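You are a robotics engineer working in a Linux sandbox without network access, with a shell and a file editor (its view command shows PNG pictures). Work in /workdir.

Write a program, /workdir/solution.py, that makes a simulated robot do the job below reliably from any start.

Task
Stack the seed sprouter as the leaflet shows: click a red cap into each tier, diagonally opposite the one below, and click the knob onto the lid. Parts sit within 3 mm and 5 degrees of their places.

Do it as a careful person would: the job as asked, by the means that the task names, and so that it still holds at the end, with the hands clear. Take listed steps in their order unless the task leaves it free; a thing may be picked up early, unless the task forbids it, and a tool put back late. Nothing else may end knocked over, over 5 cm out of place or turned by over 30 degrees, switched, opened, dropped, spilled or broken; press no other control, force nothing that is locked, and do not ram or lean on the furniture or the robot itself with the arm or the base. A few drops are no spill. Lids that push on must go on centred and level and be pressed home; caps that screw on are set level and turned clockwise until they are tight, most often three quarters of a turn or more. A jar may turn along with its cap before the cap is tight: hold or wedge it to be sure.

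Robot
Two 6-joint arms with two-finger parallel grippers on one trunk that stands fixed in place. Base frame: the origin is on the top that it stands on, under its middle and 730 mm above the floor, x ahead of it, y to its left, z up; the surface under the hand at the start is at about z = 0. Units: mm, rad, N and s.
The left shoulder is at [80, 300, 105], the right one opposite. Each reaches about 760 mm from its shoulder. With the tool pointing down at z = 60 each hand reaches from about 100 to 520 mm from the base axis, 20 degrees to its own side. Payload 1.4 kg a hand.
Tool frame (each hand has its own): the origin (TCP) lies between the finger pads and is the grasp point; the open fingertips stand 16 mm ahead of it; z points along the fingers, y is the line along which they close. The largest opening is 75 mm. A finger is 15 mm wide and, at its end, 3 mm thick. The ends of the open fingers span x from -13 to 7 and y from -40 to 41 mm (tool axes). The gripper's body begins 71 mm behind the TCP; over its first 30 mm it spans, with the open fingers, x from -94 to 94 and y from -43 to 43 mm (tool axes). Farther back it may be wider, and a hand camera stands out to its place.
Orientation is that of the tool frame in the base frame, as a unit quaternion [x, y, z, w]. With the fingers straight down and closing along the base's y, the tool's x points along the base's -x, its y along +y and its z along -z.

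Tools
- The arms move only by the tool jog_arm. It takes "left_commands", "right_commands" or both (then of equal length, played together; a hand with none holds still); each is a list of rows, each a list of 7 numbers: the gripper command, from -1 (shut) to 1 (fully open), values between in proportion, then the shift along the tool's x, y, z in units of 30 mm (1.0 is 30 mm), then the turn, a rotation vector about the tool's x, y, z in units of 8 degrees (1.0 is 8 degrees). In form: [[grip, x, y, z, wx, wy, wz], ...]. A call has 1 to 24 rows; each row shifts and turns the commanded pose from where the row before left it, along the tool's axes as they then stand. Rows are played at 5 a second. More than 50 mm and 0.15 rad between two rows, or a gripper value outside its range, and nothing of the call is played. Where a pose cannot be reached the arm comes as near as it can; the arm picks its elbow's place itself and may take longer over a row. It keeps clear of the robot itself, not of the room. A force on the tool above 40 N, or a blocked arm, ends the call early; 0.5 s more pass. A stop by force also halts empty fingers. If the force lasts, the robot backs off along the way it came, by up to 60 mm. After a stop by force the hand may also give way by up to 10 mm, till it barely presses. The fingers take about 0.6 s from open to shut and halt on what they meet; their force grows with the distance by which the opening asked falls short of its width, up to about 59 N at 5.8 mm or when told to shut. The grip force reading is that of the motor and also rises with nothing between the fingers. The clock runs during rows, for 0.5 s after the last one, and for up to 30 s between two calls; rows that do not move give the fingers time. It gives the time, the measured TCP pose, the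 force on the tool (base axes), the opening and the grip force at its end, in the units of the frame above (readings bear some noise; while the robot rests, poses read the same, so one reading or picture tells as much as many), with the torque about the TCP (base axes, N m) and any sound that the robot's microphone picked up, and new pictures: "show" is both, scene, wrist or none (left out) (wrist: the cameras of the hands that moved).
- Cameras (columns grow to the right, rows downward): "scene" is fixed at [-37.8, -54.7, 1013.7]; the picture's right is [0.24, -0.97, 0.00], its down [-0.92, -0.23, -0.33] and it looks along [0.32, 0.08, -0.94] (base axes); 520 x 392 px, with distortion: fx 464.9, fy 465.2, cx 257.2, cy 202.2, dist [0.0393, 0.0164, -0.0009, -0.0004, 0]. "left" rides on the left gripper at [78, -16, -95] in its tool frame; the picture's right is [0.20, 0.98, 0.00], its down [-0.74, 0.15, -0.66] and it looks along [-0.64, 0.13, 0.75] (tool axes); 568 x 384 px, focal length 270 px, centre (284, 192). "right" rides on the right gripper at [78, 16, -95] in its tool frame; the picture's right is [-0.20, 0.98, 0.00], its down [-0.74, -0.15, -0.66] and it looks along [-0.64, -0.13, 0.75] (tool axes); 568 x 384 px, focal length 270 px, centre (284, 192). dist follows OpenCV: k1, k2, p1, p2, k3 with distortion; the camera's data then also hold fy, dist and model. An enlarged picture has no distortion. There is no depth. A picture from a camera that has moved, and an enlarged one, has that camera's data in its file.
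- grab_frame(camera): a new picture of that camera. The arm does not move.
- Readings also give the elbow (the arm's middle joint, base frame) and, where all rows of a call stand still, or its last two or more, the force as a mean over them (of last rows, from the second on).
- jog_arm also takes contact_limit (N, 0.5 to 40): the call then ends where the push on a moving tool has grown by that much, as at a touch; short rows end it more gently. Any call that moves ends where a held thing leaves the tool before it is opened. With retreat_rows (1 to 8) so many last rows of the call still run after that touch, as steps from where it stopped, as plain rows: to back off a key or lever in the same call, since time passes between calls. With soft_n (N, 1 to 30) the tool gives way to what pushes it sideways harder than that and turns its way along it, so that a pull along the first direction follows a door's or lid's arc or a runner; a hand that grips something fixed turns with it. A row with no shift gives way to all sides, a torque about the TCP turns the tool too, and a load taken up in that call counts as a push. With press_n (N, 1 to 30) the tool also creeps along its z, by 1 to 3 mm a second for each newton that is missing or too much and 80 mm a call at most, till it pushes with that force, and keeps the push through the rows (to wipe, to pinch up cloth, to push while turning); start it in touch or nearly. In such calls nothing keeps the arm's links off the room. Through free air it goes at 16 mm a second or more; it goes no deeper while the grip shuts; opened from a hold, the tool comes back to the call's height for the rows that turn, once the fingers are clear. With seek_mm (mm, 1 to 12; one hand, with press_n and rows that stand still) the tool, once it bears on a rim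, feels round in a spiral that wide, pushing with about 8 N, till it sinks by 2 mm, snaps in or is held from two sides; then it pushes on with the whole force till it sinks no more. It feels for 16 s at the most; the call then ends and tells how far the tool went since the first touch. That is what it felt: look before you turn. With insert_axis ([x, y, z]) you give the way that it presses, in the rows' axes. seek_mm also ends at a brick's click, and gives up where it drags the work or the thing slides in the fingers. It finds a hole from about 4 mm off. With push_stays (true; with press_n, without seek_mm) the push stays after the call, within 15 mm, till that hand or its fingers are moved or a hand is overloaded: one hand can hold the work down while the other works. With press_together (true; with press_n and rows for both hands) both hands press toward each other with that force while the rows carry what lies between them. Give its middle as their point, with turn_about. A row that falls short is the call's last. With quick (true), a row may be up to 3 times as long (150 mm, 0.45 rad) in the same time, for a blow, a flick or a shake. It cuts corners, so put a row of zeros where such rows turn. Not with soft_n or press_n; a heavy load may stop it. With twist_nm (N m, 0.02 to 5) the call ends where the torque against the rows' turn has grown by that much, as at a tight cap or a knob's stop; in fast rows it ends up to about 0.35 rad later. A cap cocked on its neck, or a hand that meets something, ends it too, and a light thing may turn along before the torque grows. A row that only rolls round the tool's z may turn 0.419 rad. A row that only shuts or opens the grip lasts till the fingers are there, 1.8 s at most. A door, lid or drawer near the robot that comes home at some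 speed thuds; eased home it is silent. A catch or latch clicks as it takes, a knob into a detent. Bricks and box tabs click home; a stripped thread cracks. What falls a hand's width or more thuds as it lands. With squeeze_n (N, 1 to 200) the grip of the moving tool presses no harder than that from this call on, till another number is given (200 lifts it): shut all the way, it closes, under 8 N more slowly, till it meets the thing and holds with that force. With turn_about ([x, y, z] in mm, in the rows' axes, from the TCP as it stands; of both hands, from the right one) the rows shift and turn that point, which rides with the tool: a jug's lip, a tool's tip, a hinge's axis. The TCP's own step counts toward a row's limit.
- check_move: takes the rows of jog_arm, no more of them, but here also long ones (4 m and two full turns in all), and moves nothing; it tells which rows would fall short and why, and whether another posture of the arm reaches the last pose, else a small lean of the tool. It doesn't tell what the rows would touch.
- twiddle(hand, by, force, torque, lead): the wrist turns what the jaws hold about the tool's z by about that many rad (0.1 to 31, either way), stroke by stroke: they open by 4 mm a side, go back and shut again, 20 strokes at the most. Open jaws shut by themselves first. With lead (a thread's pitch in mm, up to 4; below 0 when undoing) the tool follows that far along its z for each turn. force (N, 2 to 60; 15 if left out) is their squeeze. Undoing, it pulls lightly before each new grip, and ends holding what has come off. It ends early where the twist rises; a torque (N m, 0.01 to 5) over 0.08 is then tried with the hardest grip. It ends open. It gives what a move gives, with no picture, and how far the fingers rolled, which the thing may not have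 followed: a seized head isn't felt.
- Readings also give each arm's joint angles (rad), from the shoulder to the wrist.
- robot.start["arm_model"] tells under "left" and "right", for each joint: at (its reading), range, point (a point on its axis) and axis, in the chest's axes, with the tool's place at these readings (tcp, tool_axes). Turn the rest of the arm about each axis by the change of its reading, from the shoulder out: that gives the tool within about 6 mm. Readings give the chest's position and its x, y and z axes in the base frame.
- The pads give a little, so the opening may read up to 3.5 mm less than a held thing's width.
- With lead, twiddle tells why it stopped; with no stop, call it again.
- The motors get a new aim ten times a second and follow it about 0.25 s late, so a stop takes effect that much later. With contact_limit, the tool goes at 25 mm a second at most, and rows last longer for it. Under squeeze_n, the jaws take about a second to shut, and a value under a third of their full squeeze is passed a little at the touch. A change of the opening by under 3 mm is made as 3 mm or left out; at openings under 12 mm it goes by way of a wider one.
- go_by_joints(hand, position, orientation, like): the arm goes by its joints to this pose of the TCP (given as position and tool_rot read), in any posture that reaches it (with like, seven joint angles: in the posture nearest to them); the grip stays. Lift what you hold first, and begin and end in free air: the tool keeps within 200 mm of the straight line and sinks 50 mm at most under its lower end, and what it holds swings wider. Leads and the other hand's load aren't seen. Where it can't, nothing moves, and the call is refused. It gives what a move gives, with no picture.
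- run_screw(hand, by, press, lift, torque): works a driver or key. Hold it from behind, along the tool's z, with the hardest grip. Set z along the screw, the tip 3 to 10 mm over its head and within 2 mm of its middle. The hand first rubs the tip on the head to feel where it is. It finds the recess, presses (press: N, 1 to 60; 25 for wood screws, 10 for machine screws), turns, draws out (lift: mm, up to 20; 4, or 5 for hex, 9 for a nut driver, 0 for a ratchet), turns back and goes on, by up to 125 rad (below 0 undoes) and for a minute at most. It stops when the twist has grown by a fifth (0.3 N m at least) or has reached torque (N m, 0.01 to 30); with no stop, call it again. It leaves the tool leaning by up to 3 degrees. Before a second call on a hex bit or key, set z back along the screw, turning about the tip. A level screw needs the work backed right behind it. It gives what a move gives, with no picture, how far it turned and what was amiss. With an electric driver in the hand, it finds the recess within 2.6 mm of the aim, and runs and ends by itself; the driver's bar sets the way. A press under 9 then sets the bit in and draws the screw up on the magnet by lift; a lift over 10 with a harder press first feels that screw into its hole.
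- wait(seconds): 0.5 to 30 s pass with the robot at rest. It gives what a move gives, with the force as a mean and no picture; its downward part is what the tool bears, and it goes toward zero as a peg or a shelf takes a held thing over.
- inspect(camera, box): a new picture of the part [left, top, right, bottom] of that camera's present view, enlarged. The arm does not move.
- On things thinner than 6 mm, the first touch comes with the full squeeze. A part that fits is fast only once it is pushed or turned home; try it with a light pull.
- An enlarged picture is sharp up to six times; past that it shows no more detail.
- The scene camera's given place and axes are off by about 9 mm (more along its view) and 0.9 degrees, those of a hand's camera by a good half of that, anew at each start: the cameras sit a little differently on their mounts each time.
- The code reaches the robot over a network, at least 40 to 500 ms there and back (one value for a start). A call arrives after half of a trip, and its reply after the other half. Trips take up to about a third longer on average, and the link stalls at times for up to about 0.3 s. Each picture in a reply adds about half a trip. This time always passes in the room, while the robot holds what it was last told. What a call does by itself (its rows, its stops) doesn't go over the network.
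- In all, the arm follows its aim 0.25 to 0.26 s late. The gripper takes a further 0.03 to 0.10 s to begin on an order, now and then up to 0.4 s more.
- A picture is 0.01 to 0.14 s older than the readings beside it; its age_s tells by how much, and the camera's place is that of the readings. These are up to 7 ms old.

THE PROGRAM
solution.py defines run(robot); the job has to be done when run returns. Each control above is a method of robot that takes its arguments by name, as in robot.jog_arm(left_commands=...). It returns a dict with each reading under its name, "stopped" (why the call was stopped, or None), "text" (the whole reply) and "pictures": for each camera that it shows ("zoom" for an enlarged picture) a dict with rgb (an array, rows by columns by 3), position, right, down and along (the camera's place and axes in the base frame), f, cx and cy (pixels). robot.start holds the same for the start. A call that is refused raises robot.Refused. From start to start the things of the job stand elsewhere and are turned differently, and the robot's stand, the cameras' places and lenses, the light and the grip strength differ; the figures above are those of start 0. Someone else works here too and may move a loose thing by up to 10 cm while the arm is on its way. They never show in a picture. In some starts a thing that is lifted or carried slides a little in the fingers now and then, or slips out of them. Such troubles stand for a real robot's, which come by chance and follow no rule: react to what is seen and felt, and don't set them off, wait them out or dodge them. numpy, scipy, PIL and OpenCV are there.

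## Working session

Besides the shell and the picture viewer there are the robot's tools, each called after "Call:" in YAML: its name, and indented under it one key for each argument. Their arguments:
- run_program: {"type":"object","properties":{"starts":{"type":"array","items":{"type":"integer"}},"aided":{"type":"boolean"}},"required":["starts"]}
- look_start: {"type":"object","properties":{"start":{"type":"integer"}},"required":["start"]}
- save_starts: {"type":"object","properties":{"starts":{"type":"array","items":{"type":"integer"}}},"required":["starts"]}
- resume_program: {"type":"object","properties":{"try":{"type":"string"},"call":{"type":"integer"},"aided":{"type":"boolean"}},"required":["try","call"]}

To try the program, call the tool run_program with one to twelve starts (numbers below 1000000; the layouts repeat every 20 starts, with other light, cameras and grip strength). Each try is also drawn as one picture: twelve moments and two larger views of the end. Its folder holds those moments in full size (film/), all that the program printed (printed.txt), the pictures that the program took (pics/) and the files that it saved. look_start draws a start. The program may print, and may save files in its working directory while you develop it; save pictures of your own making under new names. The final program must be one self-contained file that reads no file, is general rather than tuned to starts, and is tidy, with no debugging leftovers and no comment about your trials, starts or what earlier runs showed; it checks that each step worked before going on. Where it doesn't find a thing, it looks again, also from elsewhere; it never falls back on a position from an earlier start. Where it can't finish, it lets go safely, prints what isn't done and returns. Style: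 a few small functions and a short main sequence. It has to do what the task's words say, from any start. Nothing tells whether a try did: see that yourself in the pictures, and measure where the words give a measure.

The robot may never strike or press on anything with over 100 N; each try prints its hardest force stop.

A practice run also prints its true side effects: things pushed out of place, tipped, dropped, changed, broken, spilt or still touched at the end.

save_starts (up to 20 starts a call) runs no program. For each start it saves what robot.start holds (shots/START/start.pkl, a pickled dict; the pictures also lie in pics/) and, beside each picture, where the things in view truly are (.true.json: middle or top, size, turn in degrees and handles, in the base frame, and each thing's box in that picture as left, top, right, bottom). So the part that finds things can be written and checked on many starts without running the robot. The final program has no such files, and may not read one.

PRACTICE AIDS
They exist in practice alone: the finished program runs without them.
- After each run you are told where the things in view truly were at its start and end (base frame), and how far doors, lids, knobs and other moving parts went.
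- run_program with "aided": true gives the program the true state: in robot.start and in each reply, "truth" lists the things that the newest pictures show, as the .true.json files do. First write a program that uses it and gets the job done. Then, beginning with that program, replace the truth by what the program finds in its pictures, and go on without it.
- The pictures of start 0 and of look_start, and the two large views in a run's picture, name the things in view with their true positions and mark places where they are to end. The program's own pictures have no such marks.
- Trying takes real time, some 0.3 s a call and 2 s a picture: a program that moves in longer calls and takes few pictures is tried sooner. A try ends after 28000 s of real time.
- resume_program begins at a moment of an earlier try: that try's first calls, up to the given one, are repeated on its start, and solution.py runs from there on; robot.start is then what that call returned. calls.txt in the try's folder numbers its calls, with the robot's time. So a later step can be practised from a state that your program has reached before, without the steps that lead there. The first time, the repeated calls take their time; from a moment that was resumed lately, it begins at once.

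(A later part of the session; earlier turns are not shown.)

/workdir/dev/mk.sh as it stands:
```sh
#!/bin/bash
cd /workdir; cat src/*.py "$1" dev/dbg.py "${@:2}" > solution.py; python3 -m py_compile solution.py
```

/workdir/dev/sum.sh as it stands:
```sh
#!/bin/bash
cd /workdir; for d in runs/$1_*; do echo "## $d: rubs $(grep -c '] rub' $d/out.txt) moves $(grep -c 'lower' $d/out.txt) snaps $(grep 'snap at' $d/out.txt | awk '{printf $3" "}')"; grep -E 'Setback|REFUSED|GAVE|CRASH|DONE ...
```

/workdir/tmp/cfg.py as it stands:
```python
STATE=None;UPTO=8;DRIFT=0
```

Call:
run_program:
  starts: [81,90,91,92,93,94,95,96,97,98,99,107]
  aided: true

```text
start 81: the program ran to its end; ended at 1173 s after 692 calls; force stops 0; side effects: none; picture: runs/038_start81/film.png
truly, at the start (base frame, mm): sprouter base middle [304.0, -58.0, 25.0], turned 171.0 degrees; sprouting tier middle [246.0, 120.0, 32.0], turned 144.0 degrees; sprouting tier middle [493.0, 212.0, 32.0], turned -57.0 degrees; sprouting tier middle [267.0, -352.0, 32.0], turned -94.0 degrees; sprouter lid middle [421.0, -362.0, 22.0], turned -94.0 degrees; siphon cap middle [218.0, 313.0, 19.0], turned -12.0 degrees; siphon cap middle [418.0, 351.0, 9.0], turned 141.0 degrees; siphon cap middle [254.0, -515.0, 19.0], turned 121.0 degrees; sprouter knob middle [438.0, -469.0, 24.0], turned 128.0 degrees; sprouter tray board middle [345.0, 200.0, 5.0], turned -90.0 degrees; sprouter lid board middle [341.0, -405.0, 5.0], turned -94.0 degrees; leaflet middle [610.0, -100.0, 133.0], turned -90.0 degrees
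truly, at the end (base frame, mm): sprouter base middle [299.0, -60.0, 25.0], turned 171.0 degrees; sprouting tier middle [298.0, -61.0, 102.0], turned -9.0 degrees; sprouting tier middle [298.0, -62.0, 139.0], turned 171.0 degrees; sprouting tier middle [298.0, -61.0, 65.0], turned 171.0 degrees; sprouter lid middle [298.0, -62.0, 166.0], turned -99.0 degrees; siphon cap middle [266.0, -85.0, 132.0], turned 23.0 degrees; sprouter knob middle [298.0, -62.0, 179.0], turned -123.0 degrees; sprouter lid board middle [341.0, -405.0, 5.0], turned -94.0 degrees; sprouter tray board middle [345.0, 200.0, 5.0], turned -90.0 degrees
DONE

start 90: the program ran to its end; ended at 1146 s after 695 calls; force stops 0; side effects: none; picture: runs/038_start90/film.png
truly, at the start (base frame, mm): sprouter base middle [230.0, -228.0, 25.0], turned 12.0 degrees; sprouting tier middle [256.0, 31.0, 32.0], turned -92.0 degrees; sprouting tier middle [410.0, 26.0, 32.0], turned -92.0 degrees; sprouting tier middle [246.0, -470.0, 32.0], turned -93.0 degrees; sprouter lid middle [400.0, -478.0, 22.0], turned -93.0 degrees; siphon cap middle [204.0, 161.0, 19.0], turned -19.0 degrees; siphon cap middle [386.0, 148.0, 19.0], turned -90.0 degrees; siphon cap middle [154.0, -555.0, 9.0], turned -121.0 degrees; sprouter knob middle [322.0, -589.0, 24.0], turned -116.0 degrees; leaflet middle [610.0, -200.0, 133.0], turned -90.0 degrees; sprouter tray board middle [334.0, 76.0, 5.0], turned -92.0 degrees; sprouter lid board middle [321.0, -522.0, 5.0], turned -93.0 degrees
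truly, at the end (base frame, mm): sprouter base middle [225.0, -227.0, 25.0], turned 13.0 degrees; sprouting tier middle [225.0, -228.0, 65.0], turned 13.0 degrees; sprouting tier middle [225.0, -228.0, 102.0], turned -167.0 degrees; sprouting tier middle [225.0, -227.0, 139.0], turned 13.0 degrees; sprouter lid middle [224.0, -227.0, 166.0], turned -77.0 degrees; siphon cap middle [204.0, -261.0, 95.0], turned -121.0 degrees; sprouter knob middle [224.0, -227.0, 179.0], turned -12.0 degrees; sprouter lid board middle [321.0, -522.0, 5.0], turned -93.0 degrees
DONE

start 91: the program ran to its end; ended at 1079 s after 668 calls; force stops 0; side effects: none; picture: runs/038_start91/film.png
truly, at the start (base frame, mm): sprouter base middle [270.0, -176.0, 25.0], turned -41.0 degrees; sprouting tier middle [168.0, 52.0, 32.0], turned -90.0 degrees; sprouting tier middle [374.0, 94.0, 32.0], turned -180.0 degrees; sprouting tier middle [168.0, -452.0, 32.0], turned -90.0 degrees; sprouter lid middle [336.0, -505.0, 22.0], turned -85.0 degrees; siphon cap middle [114.0, 164.0, 19.0], turned -136.0 degrees; siphon cap middle [310.0, 0.0, 19.0], turned 113.0 degrees; siphon cap middle [133.0, -601.0, 19.0], turned 139.0 degrees; sprouter knob middle [220.0, -632.0, 14.0], turned 114.0 degrees; leaflet middle [510.0, -200.0, 133.0], turned -90.0 degrees; sprouter tray board middle [245.0, 100.0, 5.0], turned -90.0 degrees; sprouter lid board middle [245.0, -500.0, 5.0], turned -90.0 degrees
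truly, at the end (base frame, mm): sprouter base middle [265.0, -175.0, 25.0], turned -41.0 degrees; sprouting tier middle [265.0, -175.0, 65.0], turned 50.0 degrees; sprouting tier middle [265.0, -175.0, 102.0], turned -130.0 degrees; sprouting tier middle [264.0, -176.0, 139.0], turned 50.0 degrees; sprouter lid middle [263.0, -176.0, 166.0], turned -39.0 degrees; sprouter knob middle [263.0, -176.0, 179.0], turned -34.0 degrees; sprouter lid board middle [245.0, -500.0, 5.0], turned -90.0 degrees
DONE

start 92: the program ran to its end; ended at 1603 s after 1003 calls; force stops 0; side effects: none; picture: runs/038_start92/film.png
truly, at the start (base frame, mm): sprouter base middle [245.0, -27.0, 25.0], turned -36.0 degrees; sprouting tier middle [249.0, 255.0, 32.0], turned 13.0 degrees; sprouting tier middle [421.0, 354.0, 32.0], turned -13.0 degrees; sprouting tier middle [256.0, -363.0, 32.0], turned 2.0 degrees; sprouter lid middle [418.0, -227.0, 22.0], turned -2.0 degrees; siphon cap middle [245.0, 443.0, 9.0], turned 172.0 degrees; siphon cap middle [428.0, 239.0, 19.0], turned 30.0 degrees; siphon cap middle [149.0, -331.0, 9.0], turned -58.0 degrees; sprouter knob middle [392.0, -374.0, 24.0], turned -155.0 degrees; sprouter tray board middle [345.0, 300.0, 5.0], turned -90.0 degrees; sprouter lid board middle [331.0, -294.0, 5.0], turned -88.0 degrees; leaflet middle [610.0, 0.0, 133.0], turned -90.0 degrees
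truly, at the end (base frame, mm): sprouter base middle [242.0, -29.0, 25.0], turned -37.0 degrees; sprouting tier middle [241.0, -28.0, 102.0], turned -126.0 degrees; sprouting tier middle [241.0, -28.0, 139.0], turned 54.0 degrees; sprouting tier middle [242.0, -28.0, 65.0], turned 54.0 degrees; sprouter lid middle [240.0, -27.0, 166.0], turned 54.0 degrees; siphon cap middle [247.0, -67.0, 95.0], turned 55.0 degrees; sprouter knob middle [240.0, -27.0, 179.0], turned 6.0 degrees; sprouter tray board middle [345.0, 300.0, 5.0], turned -90.0 degrees; sprouter lid board middle [331.0, -294.0, 5.0], turned -88.0 degrees
DONE

start 93: the program ran to its end; ended at 1386 s after 770 calls; force stops 0; side effects: none; picture: runs/038_start93/film.png
truly, at the start (base frame, mm): sprouter base middle [286.0, -90.0, 25.0], turned 130.0 degrees; sprouting tier middle [250.0, 184.0, 32.0], turned -94.0 degrees; sprouting tier middle [466.0, 230.0, 32.0], turned 107.0 degrees; sprouting tier middle [266.0, -393.0, 32.0], turned -93.0 degrees; sprouter lid middle [487.0, -462.0, 22.0], turned -145.0 degrees; siphon cap middle [249.0, 290.0, 19.0], turned 71.0 degrees; siphon cap middle [361.0, 324.0, 19.0], turned 97.0 degrees; siphon cap middle [214.0, -516.0, 19.0], turned -80.0 degrees; sprouter knob middle [357.0, -515.0, 24.0], turned 15.0 degrees; sprouter tray board middle [331.0, 226.0, 5.0], turned -94.0 degrees; sprouter lid board middle [341.0, -445.0, 5.0], turned -93.0 degrees; leaflet middle [606.0, -81.0, 133.0], turned -91.0 degrees
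truly, at the end (base frame, mm): sprouter base middle [282.0, -92.0, 25.0], turned 130.0 degrees; sprouting tier middle [281.0, -93.0, 102.0], turned -140.0 degrees; sprouting tier middle [281.0, -92.0, 139.0], turned 40.0 degrees; sprouting tier middle [282.0, -93.0, 65.0], turned 40.0 degrees; sprouter lid middle [281.0, -92.0, 166.0], turned -140.0 degrees; siphon cap middle [284.0, -53.0, 132.0], turned 142.0 degrees; sprouter knob middle [281.0, -92.0, 179.0], turned 150.0 degrees; sprouter lid board middle [341.0, -445.0, 5.0], turned -93.0 degrees; sprouter tray board middle [331.0, 226.0, 5.0], turned -94.0 degrees
DONE

start 94: the program ran to its end; ended at 1518 s after 1010 calls; force stops 0; side effects: none; picture: runs/038_start94/film.png
truly, at the start (base frame, mm): sprouter base middle [243.0, -27.0, 25.0], turned -127.0 degrees; sprouting tier middle [259.0, 226.0, 32.0], turned -117.0 degrees; sprouting tier middle [462.0, 314.0, 32.0], turned 1.0 degrees; sprouting tier middle [268.0, -252.0, 32.0], turned -90.0 degrees; sprouter lid middle [460.0, -339.0, 22.0], turned -165.0 degrees; siphon cap middle [167.0, 365.0, 9.0], turned 108.0 degrees; siphon cap middle [359.0, 403.0, 19.0], turned -120.0 degrees; siphon cap middle [163.0, -373.0, 9.0], turned 22.0 degrees; sprouter knob middle [448.0, -127.0, 14.0], turned 141.0 degrees; sprouter tray board middle [345.0, 300.0, 5.0], turned -90.0 degrees; sprouter lid board middle [345.0, -300.0, 5.0], turned -90.0 degrees; leaflet middle [610.0, 0.0, 133.0], turned -90.0 degrees
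truly, at the end (base frame, mm): sprouter base middle [240.0, -27.0, 25.0], turned -126.0 degrees; sprouting tier middle [239.0, -27.0, 102.0], turned 144.0 degrees; sprouting tier middle [240.0, -27.0, 65.0], turned -36.0 degrees; sprouting tier middle [239.0, -28.0, 139.0], turned -36.0 degrees; sprouter lid middle [239.0, -27.0, 166.0], turned -126.0 degrees; siphon cap middle [279.0, -21.0, 58.0], turned 99.0 degrees; sprouter knob middle [239.0, -27.0, 179.0], turned 111.0 degrees; sprouter lid board middle [345.0, -300.0, 5.0], turned -90.0 degrees; sprouter tray board middle [345.0, 300.0, 5.0], turned -90.0 degrees
DONE

start 95: the program ran to its end; ended at 1166 s after 670 calls; force stops 0; side effects: none; picture: runs/038_start95/film.png
truly, at the start (base frame, mm): sprouter base middle [341.0, -43.0, 25.0], turned 134.0 degrees; sprouting tier middle [251.0, 228.0, 32.0], turned 11.0 degrees; sprouting tier middle [494.0, 304.0, 31.0], turned -12.0 degrees; sprouting tier middle [272.0, -257.0, 32.0], turned -90.0 degrees; sprouter lid middle [521.0, -304.0, 19.0], turned -12.0 degrees; siphon cap middle [204.0, 332.0, 19.0], turned -23.0 degrees; siphon cap middle [365.0, 418.0, 9.0], turned -32.0 degrees; siphon cap middle [160.0, -411.0, 9.0], turned 92.0 degrees; sprouter knob middle [320.0, -418.0, 24.0], turned -86.0 degrees; sprouter tray board middle [339.0, 283.0, 5.0], turned -88.0 degrees; sprouter lid board middle [348.0, -306.0, 5.0], turned -90.0 degrees; leaflet middle [610.0, 0.0, 133.0], turned -90.0 degrees
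truly, at the end (base frame, mm): sprouter base middle [340.0, -42.0, 25.0], turned 134.0 degrees; sprouting tier middle [339.0, -43.0, 65.0], turned 44.0 degrees; sprouting tier middle [337.0, -43.0, 139.0], turned 43.0 degrees; sprouting tier middle [338.0, -43.0, 102.0], turned -137.0 degrees; sprouter lid middle [533.0, -298.0, 18.0], turned -5.0 degrees; siphon cap middle [340.0, -3.0, 58.0], turned -140.0 degrees; siphon cap middle [365.0, 418.0, 9.0], turned -32.0 degrees; siphon cap middle [337.0, -82.0, 95.0], turned 105.0 degrees; sprouter knob middle [320.0, -418.0, 24.0], turned -86.0 degrees; sprouter tray board middle [339.0, 283.0, 5.0], turned -88.0 degrees; sprouter lid board middle [348.0, -306.0, 5.0], turned -90.0 degrees
GAVE UP 6 cap

start 96: the program ran to its end; ended at 1412 s after 887 calls; force stops 0; side effects: none; picture: runs/038_start96/film.png
truly, at the start (base frame, mm): sprouter base middle [255.0, 2.0, 25.0], turned 178.0 degrees; sprouting tier middle [238.0, 311.0, 32.0], turned 79.0 degrees; sprouting tier middle [459.0, 347.0, 32.0], turned 115.0 degrees; sprouting tier middle [263.0, -255.0, 32.0], turned -87.0 degrees; sprouter lid middle [457.0, -343.0, 22.0], turned -47.0 degrees; siphon cap middle [245.0, 441.0, 9.0], turned 106.0 degrees; siphon cap middle [351.0, 433.0, 9.0], turned -2.0 degrees; siphon cap middle [186.0, -406.0, 13.0], turned -176.0 degrees; sprouter knob middle [282.0, -516.0, 14.0], turned 166.0 degrees; sprouter tray board middle [339.0, 301.0, 5.0], turned -89.0 degrees; sprouter lid board middle [342.0, -299.0, 5.0], turned -87.0 degrees; leaflet middle [610.0, 0.0, 133.0], turned -90.0 degrees
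truly, at the end (base frame, mm): sprouter base middle [251.0, 2.0, 25.0], turned 179.0 degrees; sprouting tier middle [250.0, 3.0, 102.0], turned -91.0 degrees; sprouting tier middle [250.0, 3.0, 65.0], turned 89.0 degrees; sprouting tier middle [249.0, 3.0, 139.0], turned 89.0 degrees; sprouter lid middle [249.0, 3.0, 166.0], turned 89.0 degrees; siphon cap middle [222.0, 32.0, 132.0], turned 64.0 degrees; sprouter knob middle [249.0, 3.0, 179.0], turned -27.0 degrees; sprouter tray board middle [339.0, 301.0, 5.0], turned -89.0 degrees; sprouter lid board middle [342.0, -299.0, 5.0], turned -87.0 degrees
DONE

start 97: the program ran to its end; ended at 1224 s after 769 calls; force stops 0; side effects: none; picture: runs/038_start97/film.png
truly, at the start (base frame, mm): sprouter base middle [304.0, -180.0, 25.0], turned -67.0 degrees; sprouting tier middle [248.0, 87.0, 32.0], turned -90.0 degrees; sprouting tier middle [402.0, 88.0, 32.0], turned -90.0 degrees; sprouting tier middle [254.0, -407.0, 32.0], turned -88.0 degrees; sprouter lid middle [457.0, -461.0, 22.0], turned 22.0 degrees; siphon cap middle [184.0, 198.0, 19.0], turned -1.0 degrees; siphon cap middle [389.0, 251.0, 19.0], turned 59.0 degrees; siphon cap middle [249.0, -504.0, 19.0], turned 90.0 degrees; sprouter knob middle [387.0, -587.0, 14.0], turned -177.0 degrees; sprouter tray board middle [324.0, 135.0, 5.0], turned -90.0 degrees; sprouter lid board middle [332.0, -452.0, 5.0], turned -88.0 degrees
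truly, at the end (base frame, mm): sprouter base middle [301.0, -179.0, 25.0], turned -68.0 degrees; sprouting tier middle [300.0, -179.0, 102.0], turned -157.0 degrees; sprouting tier middle [300.0, -179.0, 139.0], turned 23.0 degrees; sprouting tier middle [300.0, -179.0, 65.0], turned 22.0 degrees; sprouter lid middle [300.0, -179.0, 166.0], turned 23.0 degrees; siphon cap middle [315.0, -143.0, 58.0], turned -92.0 degrees; sprouter knob middle [300.0, -179.0, 179.0], turned 79.0 degrees; sprouter lid board middle [332.0, -452.0, 5.0], turned -88.0 degrees
DONE

start 98: the program ran to its end; ended at 1321 s after 695 calls; force stops 0; side effects: none; picture: runs/038_start98/film.png
truly, at the start (base frame, mm): sprouter base middle [298.0, -275.0, 25.0], turned -36.0 degrees; sprouting tier middle [208.0, 81.0, 32.0], turned -94.0 degrees; sprouting tier middle [354.0, 13.0, 32.0], turned 165.0 degrees; sprouting tier middle [221.0, -525.0, 32.0], turned -86.0 degrees; sprouter lid middle [380.0, -621.0, 22.0], turned 83.0 degrees; siphon cap middle [159.0, 234.0, 19.0], turned 82.0 degrees; siphon cap middle [410.0, 112.0, 19.0], turned 99.0 degrees; siphon cap middle [109.0, -528.0, 9.0], turned -30.0 degrees; sprouter knob middle [354.0, -508.0, 24.0], turned 6.0 degrees; leaflet middle [560.0, -200.0, 133.0], turned -90.0 degrees; sprouter tray board middle [288.0, 123.0, 5.0], turned -94.0 degrees; sprouter lid board middle [301.0, -568.0, 5.0], turned -86.0 degrees
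truly, at the end (base frame, mm): sprouter base middle [296.0, -273.0, 25.0], turned -35.0 degrees; sprouting tier middle [295.0, -272.0, 139.0], turned 55.0 degrees; sprouting tier middle [295.0, -273.0, 65.0], turned 55.0 degrees; sprouting tier middle [295.0, -272.0, 102.0], turned -125.0 degrees; sprouter lid middle [295.0, -272.0, 166.0], turned 55.0 degrees; siphon cap middle [301.0, -311.0, 95.0], turned 95.0 degrees; sprouter knob middle [295.0, -272.0, 179.0], turned 11.0 degrees; sprouter lid board middle [301.0, -568.0, 5.0], turned -86.0 degrees
DONE

start 99: the program ran to its end; ended at 1142 s after 729 calls; force stops 0; side effects: none; picture: runs/038_start99/film.png
truly, at the start (base frame, mm): sprouter base middle [236.0, -147.0, 25.0], turned -113.0 degrees; sprouting tier middle [215.0, 205.0, 32.0], turned -88.0 degrees; sprouting tier middle [369.0, 212.0, 32.0], turned -88.0 degrees; sprouting tier middle [238.0, -350.0, 32.0], turned -90.0 degrees; sprouter lid middle [392.0, -351.0, 22.0], turned -90.0 degrees; siphon cap middle [151.0, 392.0, 11.0], turned 50.0 degrees; siphon cap middle [347.0, 338.0, 19.0], turned -15.0 degrees; sprouter knob middle [361.0, -456.0, 24.0], turned 32.0 degrees; sprouter tray board middle [290.0, 257.0, 5.0], turned -88.0 degrees; sprouter lid board middle [315.0, -399.0, 5.0], turned -90.0 degrees; leaflet middle [560.0, -50.0, 133.0], turned -90.0 degrees; press bar board middle [512.0, 349.0, -226.0], turned -90.0 degrees
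truly, at the end (base frame, mm): sprouter base middle [231.0, -148.0, 25.0], turned -113.0 degrees; sprouting tier middle [231.0, -148.0, 102.0], turned -113.0 degrees; sprouting tier middle [231.0, -149.0, 139.0], turned 67.0 degrees; sprouting tier middle [231.0, -149.0, 65.0], turned 67.0 degrees; sprouter lid middle [230.0, -148.0, 166.0], turned -113.0 degrees; siphon cap middle [217.0, -112.0, 58.0], turned -6.0 degrees; sprouter knob middle [230.0, -148.0, 179.0], turned -147.0 degrees; sprouter lid board middle [315.0, -399.0, 5.0], turned -90.0 degrees; sprouter tray board middle [290.0, 257.0, 5.0], turned -88.0 degrees
truly, parts that move: larder carton left bottom flap turns from 90 (shut) to 0 (open) degrees: 0 at the start, 0 to 0 on the way, 0 at the end
DONE

start 107: the program ran to its end; ended at 1113 s after 661 calls; force stops 0; side effects: none; picture: runs/038_start107/film.png
truly, at the start (base frame, mm): sprouter base middle [249.0, -162.0, 25.0], turned -25.0 degrees; sprouting tier middle [202.0, 48.0, 32.0], turned -90.0 degrees; sprouting tier middle [351.0, 95.0, 32.0], turned 88.0 degrees; sprouting tier middle [94.0, -583.0, 29.0], turned 10.0 degrees; sprouter lid middle [410.0, -510.0, 22.0], turned 173.0 degrees; siphon cap middle [141.0, 171.0, 19.0], turned -13.0 degrees; siphon cap middle [321.0, -7.0, 19.0], turned 150.0 degrees; siphon cap middle [196.0, -515.0, 19.0], turned -173.0 degrees; sprouter knob middle [273.0, -589.0, 24.0], turned -144.0 degrees; leaflet middle [550.0, -202.0, 133.0], turned -91.0 degrees; sprouter lid board middle [273.0, -481.0, 5.0], turned -93.0 degrees; sprouter tray board middle [280.0, 96.0, 5.0], turned -90.0 degrees
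truly, at the end (base frame, mm): sprouter base middle [249.0, -162.0, 25.0], turned -26.0 degrees; sprouting tier middle [248.0, -162.0, 65.0], turned 64.0 degrees; sprouting tier middle [249.0, -162.0, 139.0], turned 64.0 degrees; sprouting tier middle [249.0, -162.0, 102.0], turned -116.0 degrees; sprouter lid middle [249.0, -162.0, 166.0], turned 154.0 degrees; sprouter knob middle [249.0, -162.0, 179.0], turned -165.0 degrees; sprouter lid board middle [273.0, -481.0, 5.0], turned -93.0 degrees
DONE
```

```bash
cd /workdir; dev/sum.sh 038 170 10
```

```text
## runs/038_start107: rubs 0 moves 11 snaps 17 17 20 26 
DONE calls 660 cpu 50
END b(0,0,25;0/0) t(-1,0,65;90/0) t(0,0,102;270/0) t(0,0,139;90/0) l(0,0,166;180/0) k(0,0,179;221/0)
## runs/038_start81: rubs 1 moves 12 snaps 20 17 26 17 
DONE calls 691 cpu 47
END b(0,0,25;0/0) t(-1,-1,65;0/0) t(-1,-1,102;180/0) c(-33,-25,132;212/0) t(-1,-2,139;0/0) l(-1,-2,166;90/0) k(-1,-2,179;66/0)
## runs/038_start90: rubs 1 moves 12 snaps 17 26 14 17 
DONE calls 694 cpu 39
END b(0,0,25;0/0) t(0,-1,65;0/0) c(-21,-34,95;226/0) t(0,-1,102;180/0) t(0,0,139;0/0) l(-1,0,166;270/0) k(-1,0,179;335/0)
## runs/038_start91: rubs 1 moves 12 snaps 23 14 23 26 
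DONE calls 667 cpu 42
END b(0,0,25;0/0) t(0,0,65;91/0) t(0,0,102;271/0) t(-1,-1,139;91/0) l(-2,-1,166;2/0) k(-2,-1,179;7/0)
## runs/038_start92: rubs 2 moves 16 snaps 20 14 26 14 
  [call 334 jog_arm says: stopped in row 4 (left hand): the held thing left the tool; the commanded pose is now the measured one ]
Setback: the left arm stopped on its way: stopped in row 4 (left hand): the held thing left the tool; the commanded pose is now the measured one
Setback: the cap has moved
Setback: the left hand does not get to its place
Setback: the cap is not where it was
  [call 642 jog_arm says: stopped in row 7 (left hand): the held thing left the tool; the commanded pose is now the measured one ]
Setback: the left arm stopped on its way: stopped in row 7 (left hand): the held thing left the tool; the commanded pose is now the measured one
Setback: the tier is not where it was
Setback: the tier has moved
  [call 759 jog_arm says: stopped in row 10 (right hand): the held thing left the tool; the commanded pose is now the measured one ]
## runs/038_start93: rubs 3 moves 12 snaps 17 23 17 23 
  [call 677 jog_arm says: heard: thud | stopped in row 22 (right hand): the held thing left the tool; the commanded pose is now the measured one ]
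Setback: the right arm stopped on its way: stopped in row 22 (right hand): the held thing left the tool; the commanded pose is now the measured one
  [684 #104] examine knob False [ 372.6 -199.1   19. ] lean 0 yaw -5 ([268.0, -202.0, 14.0], 152.0, 0, [0.0, 28.0])
DONE calls 769 cpu 46
END b(0,0,25;0/0) t(0,-1,65;270/0) t(-1,-1,102;90/0) c(2,39,132;12/0) t(-1,0,139;270/0) l(-1,0,166;90/0) k(-1,0,179;20/0)
## runs/038_start94: rubs 4 moves 19 snaps 14 26 17 26 
Setback: the cap is not where it was
  [296 #75] examine cap False [323.2  95.1  11.4] lean 1 yaw 130 ([242.0, 91.0, 11.0], -161.0, 0, [0.0, 22.0])
Setback: the cap does not click
DONE calls 1009 cpu 86
END b(0,0,25;0/0) c(39,6,58;225/0) t(0,0,65;90/0) t(-1,0,102;270/0) t(-1,-1,139;90/0) l(-1,0,166;0/0) k(-1,0,179;237/0)
## runs/038_start95: rubs 2 moves 8 snaps 14 20 
  [call 227 jog_arm says: stopped in row 13 (left hand): the held thing left the tool; the commanded pose is now the measured one ]
Setback: the left arm stopped on its way: stopped in row 13 (left hand): the held thing left the tool; the commanded pose is now the measured one
Setback: the tier is not where it was
  [551 #91] examine tier False [487.3 313.2  25.2] lean 9 yaw -11 ([511.0, 310.0, 29.0], -2.0, 7, [-1.0, 59.0])
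  [call 569 jog_arm says: stopped in row 10 (left hand): the held thing left the tool; the commanded pose is now the measured one ]
Setback: the left arm stopped on its way: stopped in row 10 (left hand): the held thing left the tool; the commanded pose is now the measured one
Setback: there is no way to grip a cap
Setback: there is no way to grip a cap
Setback: there is no way to grip a cap
Setback: there is no way to grip a cap
## runs/038_start96: rubs 1 moves 15 snaps 17 14 20 23 
  [call 193 jog_arm says: stopped in row 4 (left hand): the held thing left the tool; the commanded pose is now the measured one ]
Setback: the left arm stopped on its way: stopped in row 4 (left hand): the held thing left the tool; the commanded pose is now the measured one
  [200 #67] examine tier False [444.5 269.4  27. ] lean 0 yaw 98 ([466.0, 314.0, 32.0], 108.0, 0, [10.0, 54.0])
  [call 255 jog_arm says: stopped in row 22 (right hand): the held thing left the tool; the commanded pose is now the measured one ]
Setback: the right arm stopped on its way: stopped in row 22 (right hand): the held thing left the tool; the commanded pose is now the measured one
  [call 374 jog_arm says: stopped in row 17 (left hand): the held thing left the tool; the commanded pose is now the measured one ]
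Setback: the left arm stopped on its way: stopped in row 17 (left hand): the held thing left the tool; the commanded pose is now the measured one
  [381 #87] examine tier False [274.8 206.6  27. ] lean 0 yaw -21 ([269.0, 216.0, 32.0], -12.0, 0, [10.0, 54.0])
DONE calls 886 cpu 67
END b(0,0,25;0/0) t(-1,1,65;270/0) t(-1,1,102;90/0) c(-29,30,132;245/0) t(-2,1,139;270/0) l(-2,1,166;270/0) k(-2,1,179;154/0)
## runs/038_start97: rubs 1 moves 14 snaps 23 23 20 23 
DONE calls 768 cpu 43
END b(0,0,25;0/0) c(14,36,58;336/0) t(-1,0,65;90/0) c(-16,-37,95;40/0) t(-1,0,102;271/0) t(-1,0,139;91/0) l(-1,0,166;91/0) k(-1,0,179;147/0)
## runs/038_start98: rubs 0 moves 12 snaps 17 23 20 17 
DONE calls 694 cpu 54
END b(0,0,25;0/0) t(-1,0,65;90/0) c(5,-38,95;130/0) t(-1,1,102;270/0) t(-1,1,139;90/0) l(-1,1,166;90/0) k(-1,1,179;46/0)
## runs/038_start99: rubs 1 moves 13 snaps 20 17 23 17 
DONE calls 728 cpu 55
END b(0,0,25;0/0) c(-14,36,58;107/0) t(0,-1,65;180/0) t(0,0,102;0/0) t(0,-1,139;180/0) l(-1,0,166;0/0) k(-1,0,179;326/0)
```

```bash
cd /workdir; wc -l src/*.py; cat src/g_plan.py; cat src/j_main.py
```

```text
  120 src/a_geom.py
  131 src/b_world.py
  196 src/c_arm.py
  333 src/d_vision.py
  224 src/e_survey.py
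  106 src/f_look.py
  148 src/g_plan.py
  130 src/h_find.py
  216 src/i_handle.py
   75 src/j_main.py
 1679 total

# ---------------------------------------------------------------- choosing grips

THICKNESS = {'tier': WALL, 'lid': 2 * PEG, 'cap': 18, 'knob': 30}
GRIP_Z = {'tier': 26, 'lid': LID_TOP + 6.5, 'cap': 13, 'knob': 20}
PAD, WIDE, NARROW, HOVER = 12, 24, 10, 35
Move = namedtuple('Move', 'score arm start grip width target rough', defaults=[-9] + [None] * 5 + [False])


def upright(pose):
    return lean(pose) < radians(12)


def spins(count):
    return turn('z', np.arange(count) * 2 * pi / count)


def slant(tools):
    return pi - lean(tools)


def grips(kind, pose):
    """Tool poses, in a part's frame, in which the fingers can hold it."""
    if kind == 'tier':
        wall, flip, tilt = grid(np.arange(4) * pi / 2, (0, pi), radians(np.arange(-40, 41, 5)))
        found = turn('z', wall) @ move(y=HALF - WALL / 2) @ pointing_down(flip, tilt)
    else:
        found = pointing_down(*grid(radians(np.arange(0, 360, 15 if kind == 'lid' else 180)), radians(np.arange(-180, 180, 4))))
    return move(z=GRIP_Z[kind]) @ found[slant(pose @ found) < radians(51)] @ move(z=-PAD)


def rough_grips(part):
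    """Grips from any side, for a small part in a tight place; it turns as the fingers shut."""
    yaw, tilt, sway = grid(radians(np.arange(0, 360, 10)), radians(np.arange(-30, 31, 10)), radians(np.arange(-24, 25, 8)))
    return inv(part.pose) @ move(*part.middle) @ pointing_down(yaw, tilt) @ turn('x', sway) @ move(z=2 - PAD)


def rate(arm, tools, width, ignore=(), flattest=radians(51)):
    """How well the arm can work at these tool poses and above them: up to 1, under 0 not at all."""
    joints = inverse(arm.side, np.stack([tools, move(z=HOVER) @ tools]))
    score = np.minimum((slack(joints - arm.offset).min(0) - 0.03) / 0.15, 1) - 2 * (slant(tools) > flattest)
    good = score > 0
    things, floor, shoulders = arm.clearance(joints[:, good], width, ignore)
    score[good] = np.min([score[good], things.min(0) / 7, floor[0] / 3 + 0.5, (shoulders.min(0) / 45) ** 2], axis=0)
    return score


def in_sight(arm, part, tools):
    """Whether the camera sees a part from above these tool poses."""
    eyes = (move(z=HOVER) @ tools @ arm.mount)[:, None, :3, 3]
    return arm.world.distance(part.middle + (eyes - part.middle) * np.linspace(0.1, 0.9, 17)[:, None], [part]).min(1) > 5


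def failures(world, tools):
    """How often work at about these tool poses has gone wrong."""
    return sum(np.abs((tools - other)[..., :3, :] / [0.35, 0.35, 0.35, 15]).max((-1, -2)) < 1 for other in world.failed_grips)


def best_move(arm, part, targets, merits, rough=False):
    """The best grip, and target, for taking a part to one of these poses."""
    kind, best = part.kind, Move()
    starts = part.pose @ spins(24 if kind in ROUND and abs(part.pose[2, 2]) > 0.95 and not rough else 1)
    choices = rough_grips(part) if rough else grips(kind, part.pose)
    thickness = 1.2 * HEIGHT[kind] if rough else THICKNESS[kind]
    for gap, handicap in ((WIDE, 0), (NARROW, 0.35)):
        first = rate(arm, starts[:, None] @ choices, thickness + gap, [part] * (kind != 'tier'))
        usable = np.argsort(-first.max(0))[:min((first.max(0) > 0).sum(), 40 if rough else 400)]
        if len(usable) and len(targets) and best.score < 0.7 - handicap:
            found, start = choices[usable], starts[first.argmax(0)[usable]]
            tools = targets[:, None] @ found
            scores = np.minimum(rate(arm, tools, thickness + NARROW, [part]), first.max(0)[usable])
            scores = np.where(scores > 0, scores + merits[:, None] - 1 - handicap - 0.4 * rough, -9)
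            scores -= 0.2 * (slant(tools) + slant(start @ found)) + 0.6 * arm.world.jitter(scores.shape)
            scores -= 0.6 * (failures(arm.world, start @ found) + failures(arm.world, tools) / 2)
            scores -= 0.6 * (kind in ROUND) * ~in_sight(arm, part, start @ found)
            i, j = np.unravel_index(scores.argmax(), scores.shape)
            if scores[i, j] > best.score:
                best = Move(scores[i, j], arm, start[j], found[j], thickness + gap, targets[i], rough)
    return best


def reach(arm, places):
    return norm(places[..., :2] - [60, 300 * arm.side], axis=-1)


def spots(arms, part, count=12):
    """Flat and free places for a part that these arms reach, and how good they are."""
    world, size = arms[0].world, RADIUS[part.kind]
    places = np.stack(grid(np.arange(110, 470, 15), np.arange(-520, 480, 15), [0.]), -1)
    places[:, 2], edge = world.floor(places), world.board_distance(places)
    merit = np.min([np.maximum(-edge - 0.6 * size, edge - size - 3) / 25,
                    (world.distance(places + [0, 0, 11], [part]) - size - 3) / (15 if size > 20 else 50)]
                   + [np.minimum(reach(a, places) - 130, 600 - reach(a, places)) / 120 for a in arms], axis=0).clip(None, 1)
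    merit -= norm(places - part.middle, axis=1) / 3000
    rank, chosen = merit.copy(), []
    while len(chosen) < count and rank.max() > 0:
        chosen.append(rank.argmax())
        rank[norm(places - places[chosen[-1]], axis=1) < 45] = 0
    return places[chosen], merit[chosen]


def resting(arm, part, leans, next_arm, next_grips, next_scores, rough=False):
    """The best way to set a part down at one of these leans, so that next_arm can go on with one of next_grips."""
    places, merits = spots([arm, next_arm], part)
    if not len(places) or not len(next_grips):
        return Move()
    tilts = turn('y', radians([90 * round(leans[0] / 90), *leans]))
    tilts[:, 2, 3] = -apply(tilts, np.concatenate(SOLIDS[part.kind]))[..., 2].min(1)
    targets = move(*places.T)[:, None, None] @ spins(18)[:, None] @ tilts
    onward = rate(next_arm, targets[:, :, :1] @ next_grips, THICKNESS[part.kind] + WIDE, [part])
    onward = np.minimum(merits[:, None], np.minimum(onward, next_scores).max(-1))
    merits = onward[..., None] - radians(np.subtract(leans, leans[0]))
    return best_move(arm, part, targets[onward > 0, 1:].reshape(-1, 4, 4), merits[onward > 0].ravel(), rough)


def plan(arms, part, goals):
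    """A part's next move, and whether it is the last: onto the stack, else to where it stands handier."""
    kind, near = part.kind, [arm for arm in arms if reach(arm, part.middle) < 680]
    merit = {arm: min(((480 if kind in ROUND else 620) - reach(arm, goals[0, :3, 3])) / 100, 1) for arm in arms}
    merit = {arm: value - min(max(merit.values()) - 1, 0) for arm, value in merit.items()}

    def best(moves):
        return max([Move(), *moves], key=lambda m: m.score)

    def last_grips(arm):
        found = grips(kind, np.eye(4))
        scores = np.minimum(rate(arm, goals[:, None] @ found, THICKNESS[kind] + NARROW, [part]).max(0), merit[arm])
        return arm, found[scores > 0], scores[scores > 0]

    def handing(leans):
        return best(resting(arm, part, leans, *last_grips(builder)) for arm in near for builder in arms)

    ready = kind not in ROUND or upright(part.pose)
    if ready:
        first = best(best_move(arm, part, goals, np.full(len(goals), merit[arm])) for arm in near if merit[arm] > 0)
        second = first if first.score > 0.4 else handing((0,))
    else:
        first = handing((5, 12, 19))
        steep = move(z=GRIP_Z[kind]) @ pointing_down([0, pi], radians([60, -46])) @ move(z=-PAD)
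        second = first if first.score > -0.2 else best(
            resting(arm, part, (90, 100, 108), arm, steep, 1, rough) for arm in near for rough in (False, True))
    if first.score > max(second.score - (0.4 if ready else 1), -3):
        return first, ready
    if second.arm is None:      # it is hemmed in: take it out as it lies
        lying = 90 * round(lean(part.pose) / radians(90))
        second = best(resting(arm, part, (lying,), arm, grips(kind, turn('y', radians(lying))), 1, rough)
                      for arm in near for rough in {False, kind in ROUND})
    return second, False


# ---------------------------------------------------------------- the job

ORDER = ['base', 'tier', 'cap', 'tier', 'cap', 'tier', 'cap', 'lid', 'knob']


def persist(world, step, *arguments, tries=24):
    """Repeat a step until it reports success; after trouble, first get the hands free."""
    world.setbacks, world.failed_grips, troubled = 0, [], False
    for _ in range(tries):
        try:
            for arm in world.arms * troubled:
                recover(arm)
            troubled = False
            if step(world, *arguments):
                return True
        except Exception as trouble:     # a refused call or a failed fit is handled like any other trouble
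            print('Setback:', trouble)
            world.setbacks, troubled = world.setbacks + 1, True
    return False


def take_stock(world):
    """Look closely at every part; the base starts the stack."""
    for part in world.parts:
        examine(world, part)
    base = world.loose('base')[0]
    if not base.known:
        locate(world, base)
    base.pose = levelled(base.pose)
    world.stack.append(base)
    return True


def add(world, number):
    """One move toward putting this part of the order on the stack; true once it is there."""
    if len(world.stack) > number:
        return True
    kind = ORDER[number]
    for part in world.loose(kind) + [world.top]:
        if not part.known:
            locate(world, part)
    options = [(*plan(world.arms, part, seats(world, kind)), part) for part in world.loose(kind)]
    how, last, part = max(options, key=lambda o: o[0].score + 0.5 * o[1] - 0.5 * o[0].rough + 2.5 * o[2].begun)
    if how.arm is None:
        raise Trouble('there is no way to grip a %s' % kind)
    earlier, world.failed_grips = world.failed_grips, world.failed_grips + [how.start @ how.grip, how.target @ how.grip]
    if last:
        mount(part, how)
    else:
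        pick(part, how)
        set_down(how.arm, how.target @ how.grip)
    world.failed_grips = earlier
    return last


def withdraw(world):
    """Empty the hands and take them clear."""
    for arm in world.arms:
        recover(arm)
        arm.travel(PARKED)
    return True


def run(robot):
    world = World()
    world.arms = [Arm(robot, name, world) for name in SIDES]
    if persist(world, survey, tries=3) and persist(world, take_stock, tries=4):
        for number in range(1, len(ORDER)):
            if not persist(world, add, number):
                break
    persist(world, withdraw, tries=5)
    missing = ORDER[len(world.stack):]
    print('Not done, still to be stacked: ' + ', '.join(missing) if missing else 'The sprouter is stacked.')
```

```bash
cd /workdir; cat dev/lib.py; cat dev/go.sh; cat dev/main.py; ls runs/038_start95 | head -30; tail -60 runs/038_start95/out.txt
```

```text
import sys,pickle,glob,os
sys.path+=['/workdir/dev']
src=''.join(open(f).read() for f in sorted(glob.glob('/workdir/src/*.py')))
open('/workdir/tmp/full.py','w').write(src)
exec(compile(src,'/workdir/tmp/full.py','exec'))
from show import montage,lab
np.set_printoptions(precision=2,suppress=True,linewidth=200)
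def nominal_mount(side):
    import kin;return kin.cam_nom('left' if side>0 else 'right')
class FakeArm:
    def __init__(s,name):
        s.name=name;s.side=SIDES[name];s.offset=np.zeros(6);s.mount=s.told_mount=nominal_mount(s.side);s.balance=np.ones(3,np.float32);s.held=None
def load(d,arms=None):
    L=pickle.load(open(d+'/log.pkl','rb'));arms=arms or {n:FakeArm(n) for n in SIDES};V=[]
    for e in L:
        if 'pic' not in e: continue
        a=arms[e['arm']];a.read=e['read'];a.width=e['width']
        if 'offset' in e:
            a=FakeArm(e['arm']);a.__dict__.update({k:e[k] for k in('read','width','offset','mount','balance','tips')})
        a.held=e.get('held');v=View(a,e['pic']);v.tag=e['tag'];v.e=e;V.append(v)
    return L,arms,V
def draw(v,T,kind,im=None,col=(255,0,255)):
    im=np.ascontiguousarray(v.raw[:,:,::-1]) if im is None else im
    if kind=='tier':
        for y in range(-48,49,8):
            for x in (-48,16 if y in GAP_ROWS else 48):
                p=v.pixels(apply(T,[x,y,RIB_Z]))-.5;cv2.circle(im,tuple(int(k) for k in np.clip(p,-3e3,3e3)*8),6,col,-1,cv2.LINE_AA,3)
    for p in outline(v,T,kind)[1]-.5: cv2.circle(im,tuple(int(k) for k in np.clip(p,-3e3,3e3)*8),4,col,-1,cv2.LINE_AA,3)
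    return im
def offline(state):
    S=pickle.load(open(state,'rb'));world=World();world.__dict__.update(S['world']);arms=[]
    for d in S['parts']:
        p=Part(d['kind'],d['pose']);p.__dict__.update(d);world.parts.append(p)
    for d in S['arms']:
        a=Arm.__new__(Arm);a.__dict__.update(d);a.world=world;arms.append(a)
        if a.held is not None: a.held=world.parts[a.held]
    world.arms=arms;world.stack=[world.parts[i] for i in S.get('stack',[])]
    return world,arms
#!/bin/bash
# go.sh [state] [upto]
cd /workdir; S=None; [ -n "$1" ] && [ "$1" != - ] && S="'/workdir/runs/$1'"
echo "STATE=$S;UPTO=${2:-8};DRIFT=${3:-0}" > tmp/cfg.py; dev/mk.sh tmp/cfg.py dev/main.py
import builtins,traceback
_out=open('out.txt','w',buffering=1)
def print(*a,**k):
    builtins.print(*a,**k,file=_out)
    if a and a[0]=='Setback:' if a and isinstance(a[0],str) else 0:
        if not isinstance(a[1],Trouble): builtins.print('CRASH',traceback.format_exc(),file=_out)
def report(robot):
    t=robot.grab_frame(camera='scene').get('truth')
    if not t: return
    B=[x for x in t if x['name']=='sprouter base']
    if not B: return
    b=np.array(B[0]['centre'])
    print('END',' '.join('%s(%d,%d,%d;%d/%d)'%(NAMES[x['name']][0],*(x['centre']-b*[1,1,0]),(x['yaw']-B[0]['yaw']+1)%360-1,x['tilt']) for x in sorted(t,key=lambda x:x['centre'][2]) if x['name'] in NAMES))
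def run(robot):
    robot,world,arms=begin(robot,STATE)
    t0=time.process_time()
    try:
        if not STATE:
            if not persist(world,survey,tries=3): raise Trouble('survey')
            dump_state('sv.pkl',robot,world,arms)
        if not world.stack:
            if not persist(world,take_stock,tries=4): raise Trouble('stock')
            dump_state('s0.pkl',robot,world,arms)
        for kind in ORDER[len(world.stack):UPTO+1]:
            print('=====',kind,len(world.stack))
            if not persist(world,add,len(world.stack)): persist(world,withdraw,tries=5);raise Trouble(kind)
            dump_state('s%d.pkl'%(len(world.stack)-1),robot,world,arms)
        persist(world,withdraw,tries=5)
        print('DONE calls',robot.calls,'cpu %.0f'%(time.process_time()-t0));builtins.print('DONE')
    except Trouble as e: print('GAVE UP',e);builtins.print('GAVE UP',len(world.stack),e)
    except Exception as e: print('CRASH',traceback.format_exc());builtins.print('CRASH',e)
    finally:
        dump_state('end.pkl',robot,world,arms);save();report(robot)
calls.txt
end.pkl
film
film.png
log.pkl
out.txt
pics
printed.txt
s0.pkl
s1.pkl
s2.pkl
s3.pkl
s4.pkl
s5.pkl
solution.py
sv.pkl
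  [574 #95] examine tier True [445.8 315.4  27.4] lean 1 yaw 5 ([452.0, 306.0, 32.0], 3.0, 0, [10.0, 54.0])
PLAN tier left 0.80 last  w 27 from [445.8 315.4  27.4] to [342.7 -37.7 114.4] tilts 25 25
  [578 #96] confirm tier share 0.86 [-2.2 -1.5  0.5 -0.7 -0.4 -0.5] w 27.0
  [582 #97] confirm tier share 0.91 [-0.9 -0.6 -0.7  0.   0.   0.1] w 27.0
  [599 #98] check_hold tier share 0.87 [ 0.9 -0.9  0.  -0.2 -0.2  0.1] w 2.7
  [612] lower tier rest 1.4 [-0.3  0.4] ([338.0, -43.0, 102.0], -137.0, 0, [80.0, 124.0])
  [618 #99] leave tier share 0.88 [-0.2  0.2 -1.7  0.5  0.7  0.1] w 14.6
state s5.pkl at call 618
===== cap 6
PLAN none cap [354.  427.    4.1]
Setback: there is no way to grip a cap
PLAN none cap [354.  427.    4.1]
Setback: there is no way to grip a cap
PLAN none cap [354.  427.    4.1]
Setback: there is no way to grip a cap
PLAN none cap [354.  427.    4.1]
Setback: there is no way to grip a cap
PLAN none cap [354.  427.    4.1]
Setback: there is no way to grip a cap
PLAN none cap [354.  427.    4.1]
Setback: there is no way to grip a cap
PLAN none cap [354.  427.    4.1]
Setback: there is no way to grip a cap
PLAN none cap [354.  427.    4.1]
Setback: there is no way to grip a cap
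PLAN none cap [354.  427.    4.1]
Setback: there is no way to grip a cap
PLAN none cap [354.  427.    4.1]
Setback: there is no way to grip a cap
PLAN none cap [354.  427.    4.1]
Setback: there is no way to grip a cap
PLAN none cap [354.  427.    4.1]
Setback: there is no way to grip a cap
PLAN none cap [354.  427.    4.1]
Setback: there is no way to grip a cap
PLAN none cap [354.  427.    4.1]
Setback: there is no way to grip a cap
PLAN none cap [354.  427.    4.1]
Setback: there is no way to grip a cap
PLAN none cap [354.  427.    4.1]
Setback: there is no way to grip a cap
PLAN none cap [354.  427.    4.1]
Setback: there is no way to grip a cap
PLAN none cap [354.  427.    4.1]
Setback: there is no way to grip a cap
PLAN none cap [354.  427.    4.1]
Setback: there is no way to grip a cap
PLAN none cap [354.  427.    4.1]
Setback: there is no way to grip a cap
PLAN none cap [354.  427.    4.1]
Setback: there is no way to grip a cap
PLAN none cap [354.  427.    4.1]
Setback: there is no way to grip a cap
PLAN none cap [354.  427.    4.1]
Setback: there is no way to grip a cap
PLAN none cap [354.  427.    4.1]
Setback: there is no way to grip a cap
GAVE UP cap
state end.pkl at call 669
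END c(25,460,9;194/90) l(193,-256,18;221/6) k(-20,-376,24;140/0) b(0,0,25;0/0) c(0,39,58;86/0) t(-1,-1,65;270/0) c(-3,-40,95;331/0) t(-2,-1,102;89/0) t(-3,-1,139;269/0)
```

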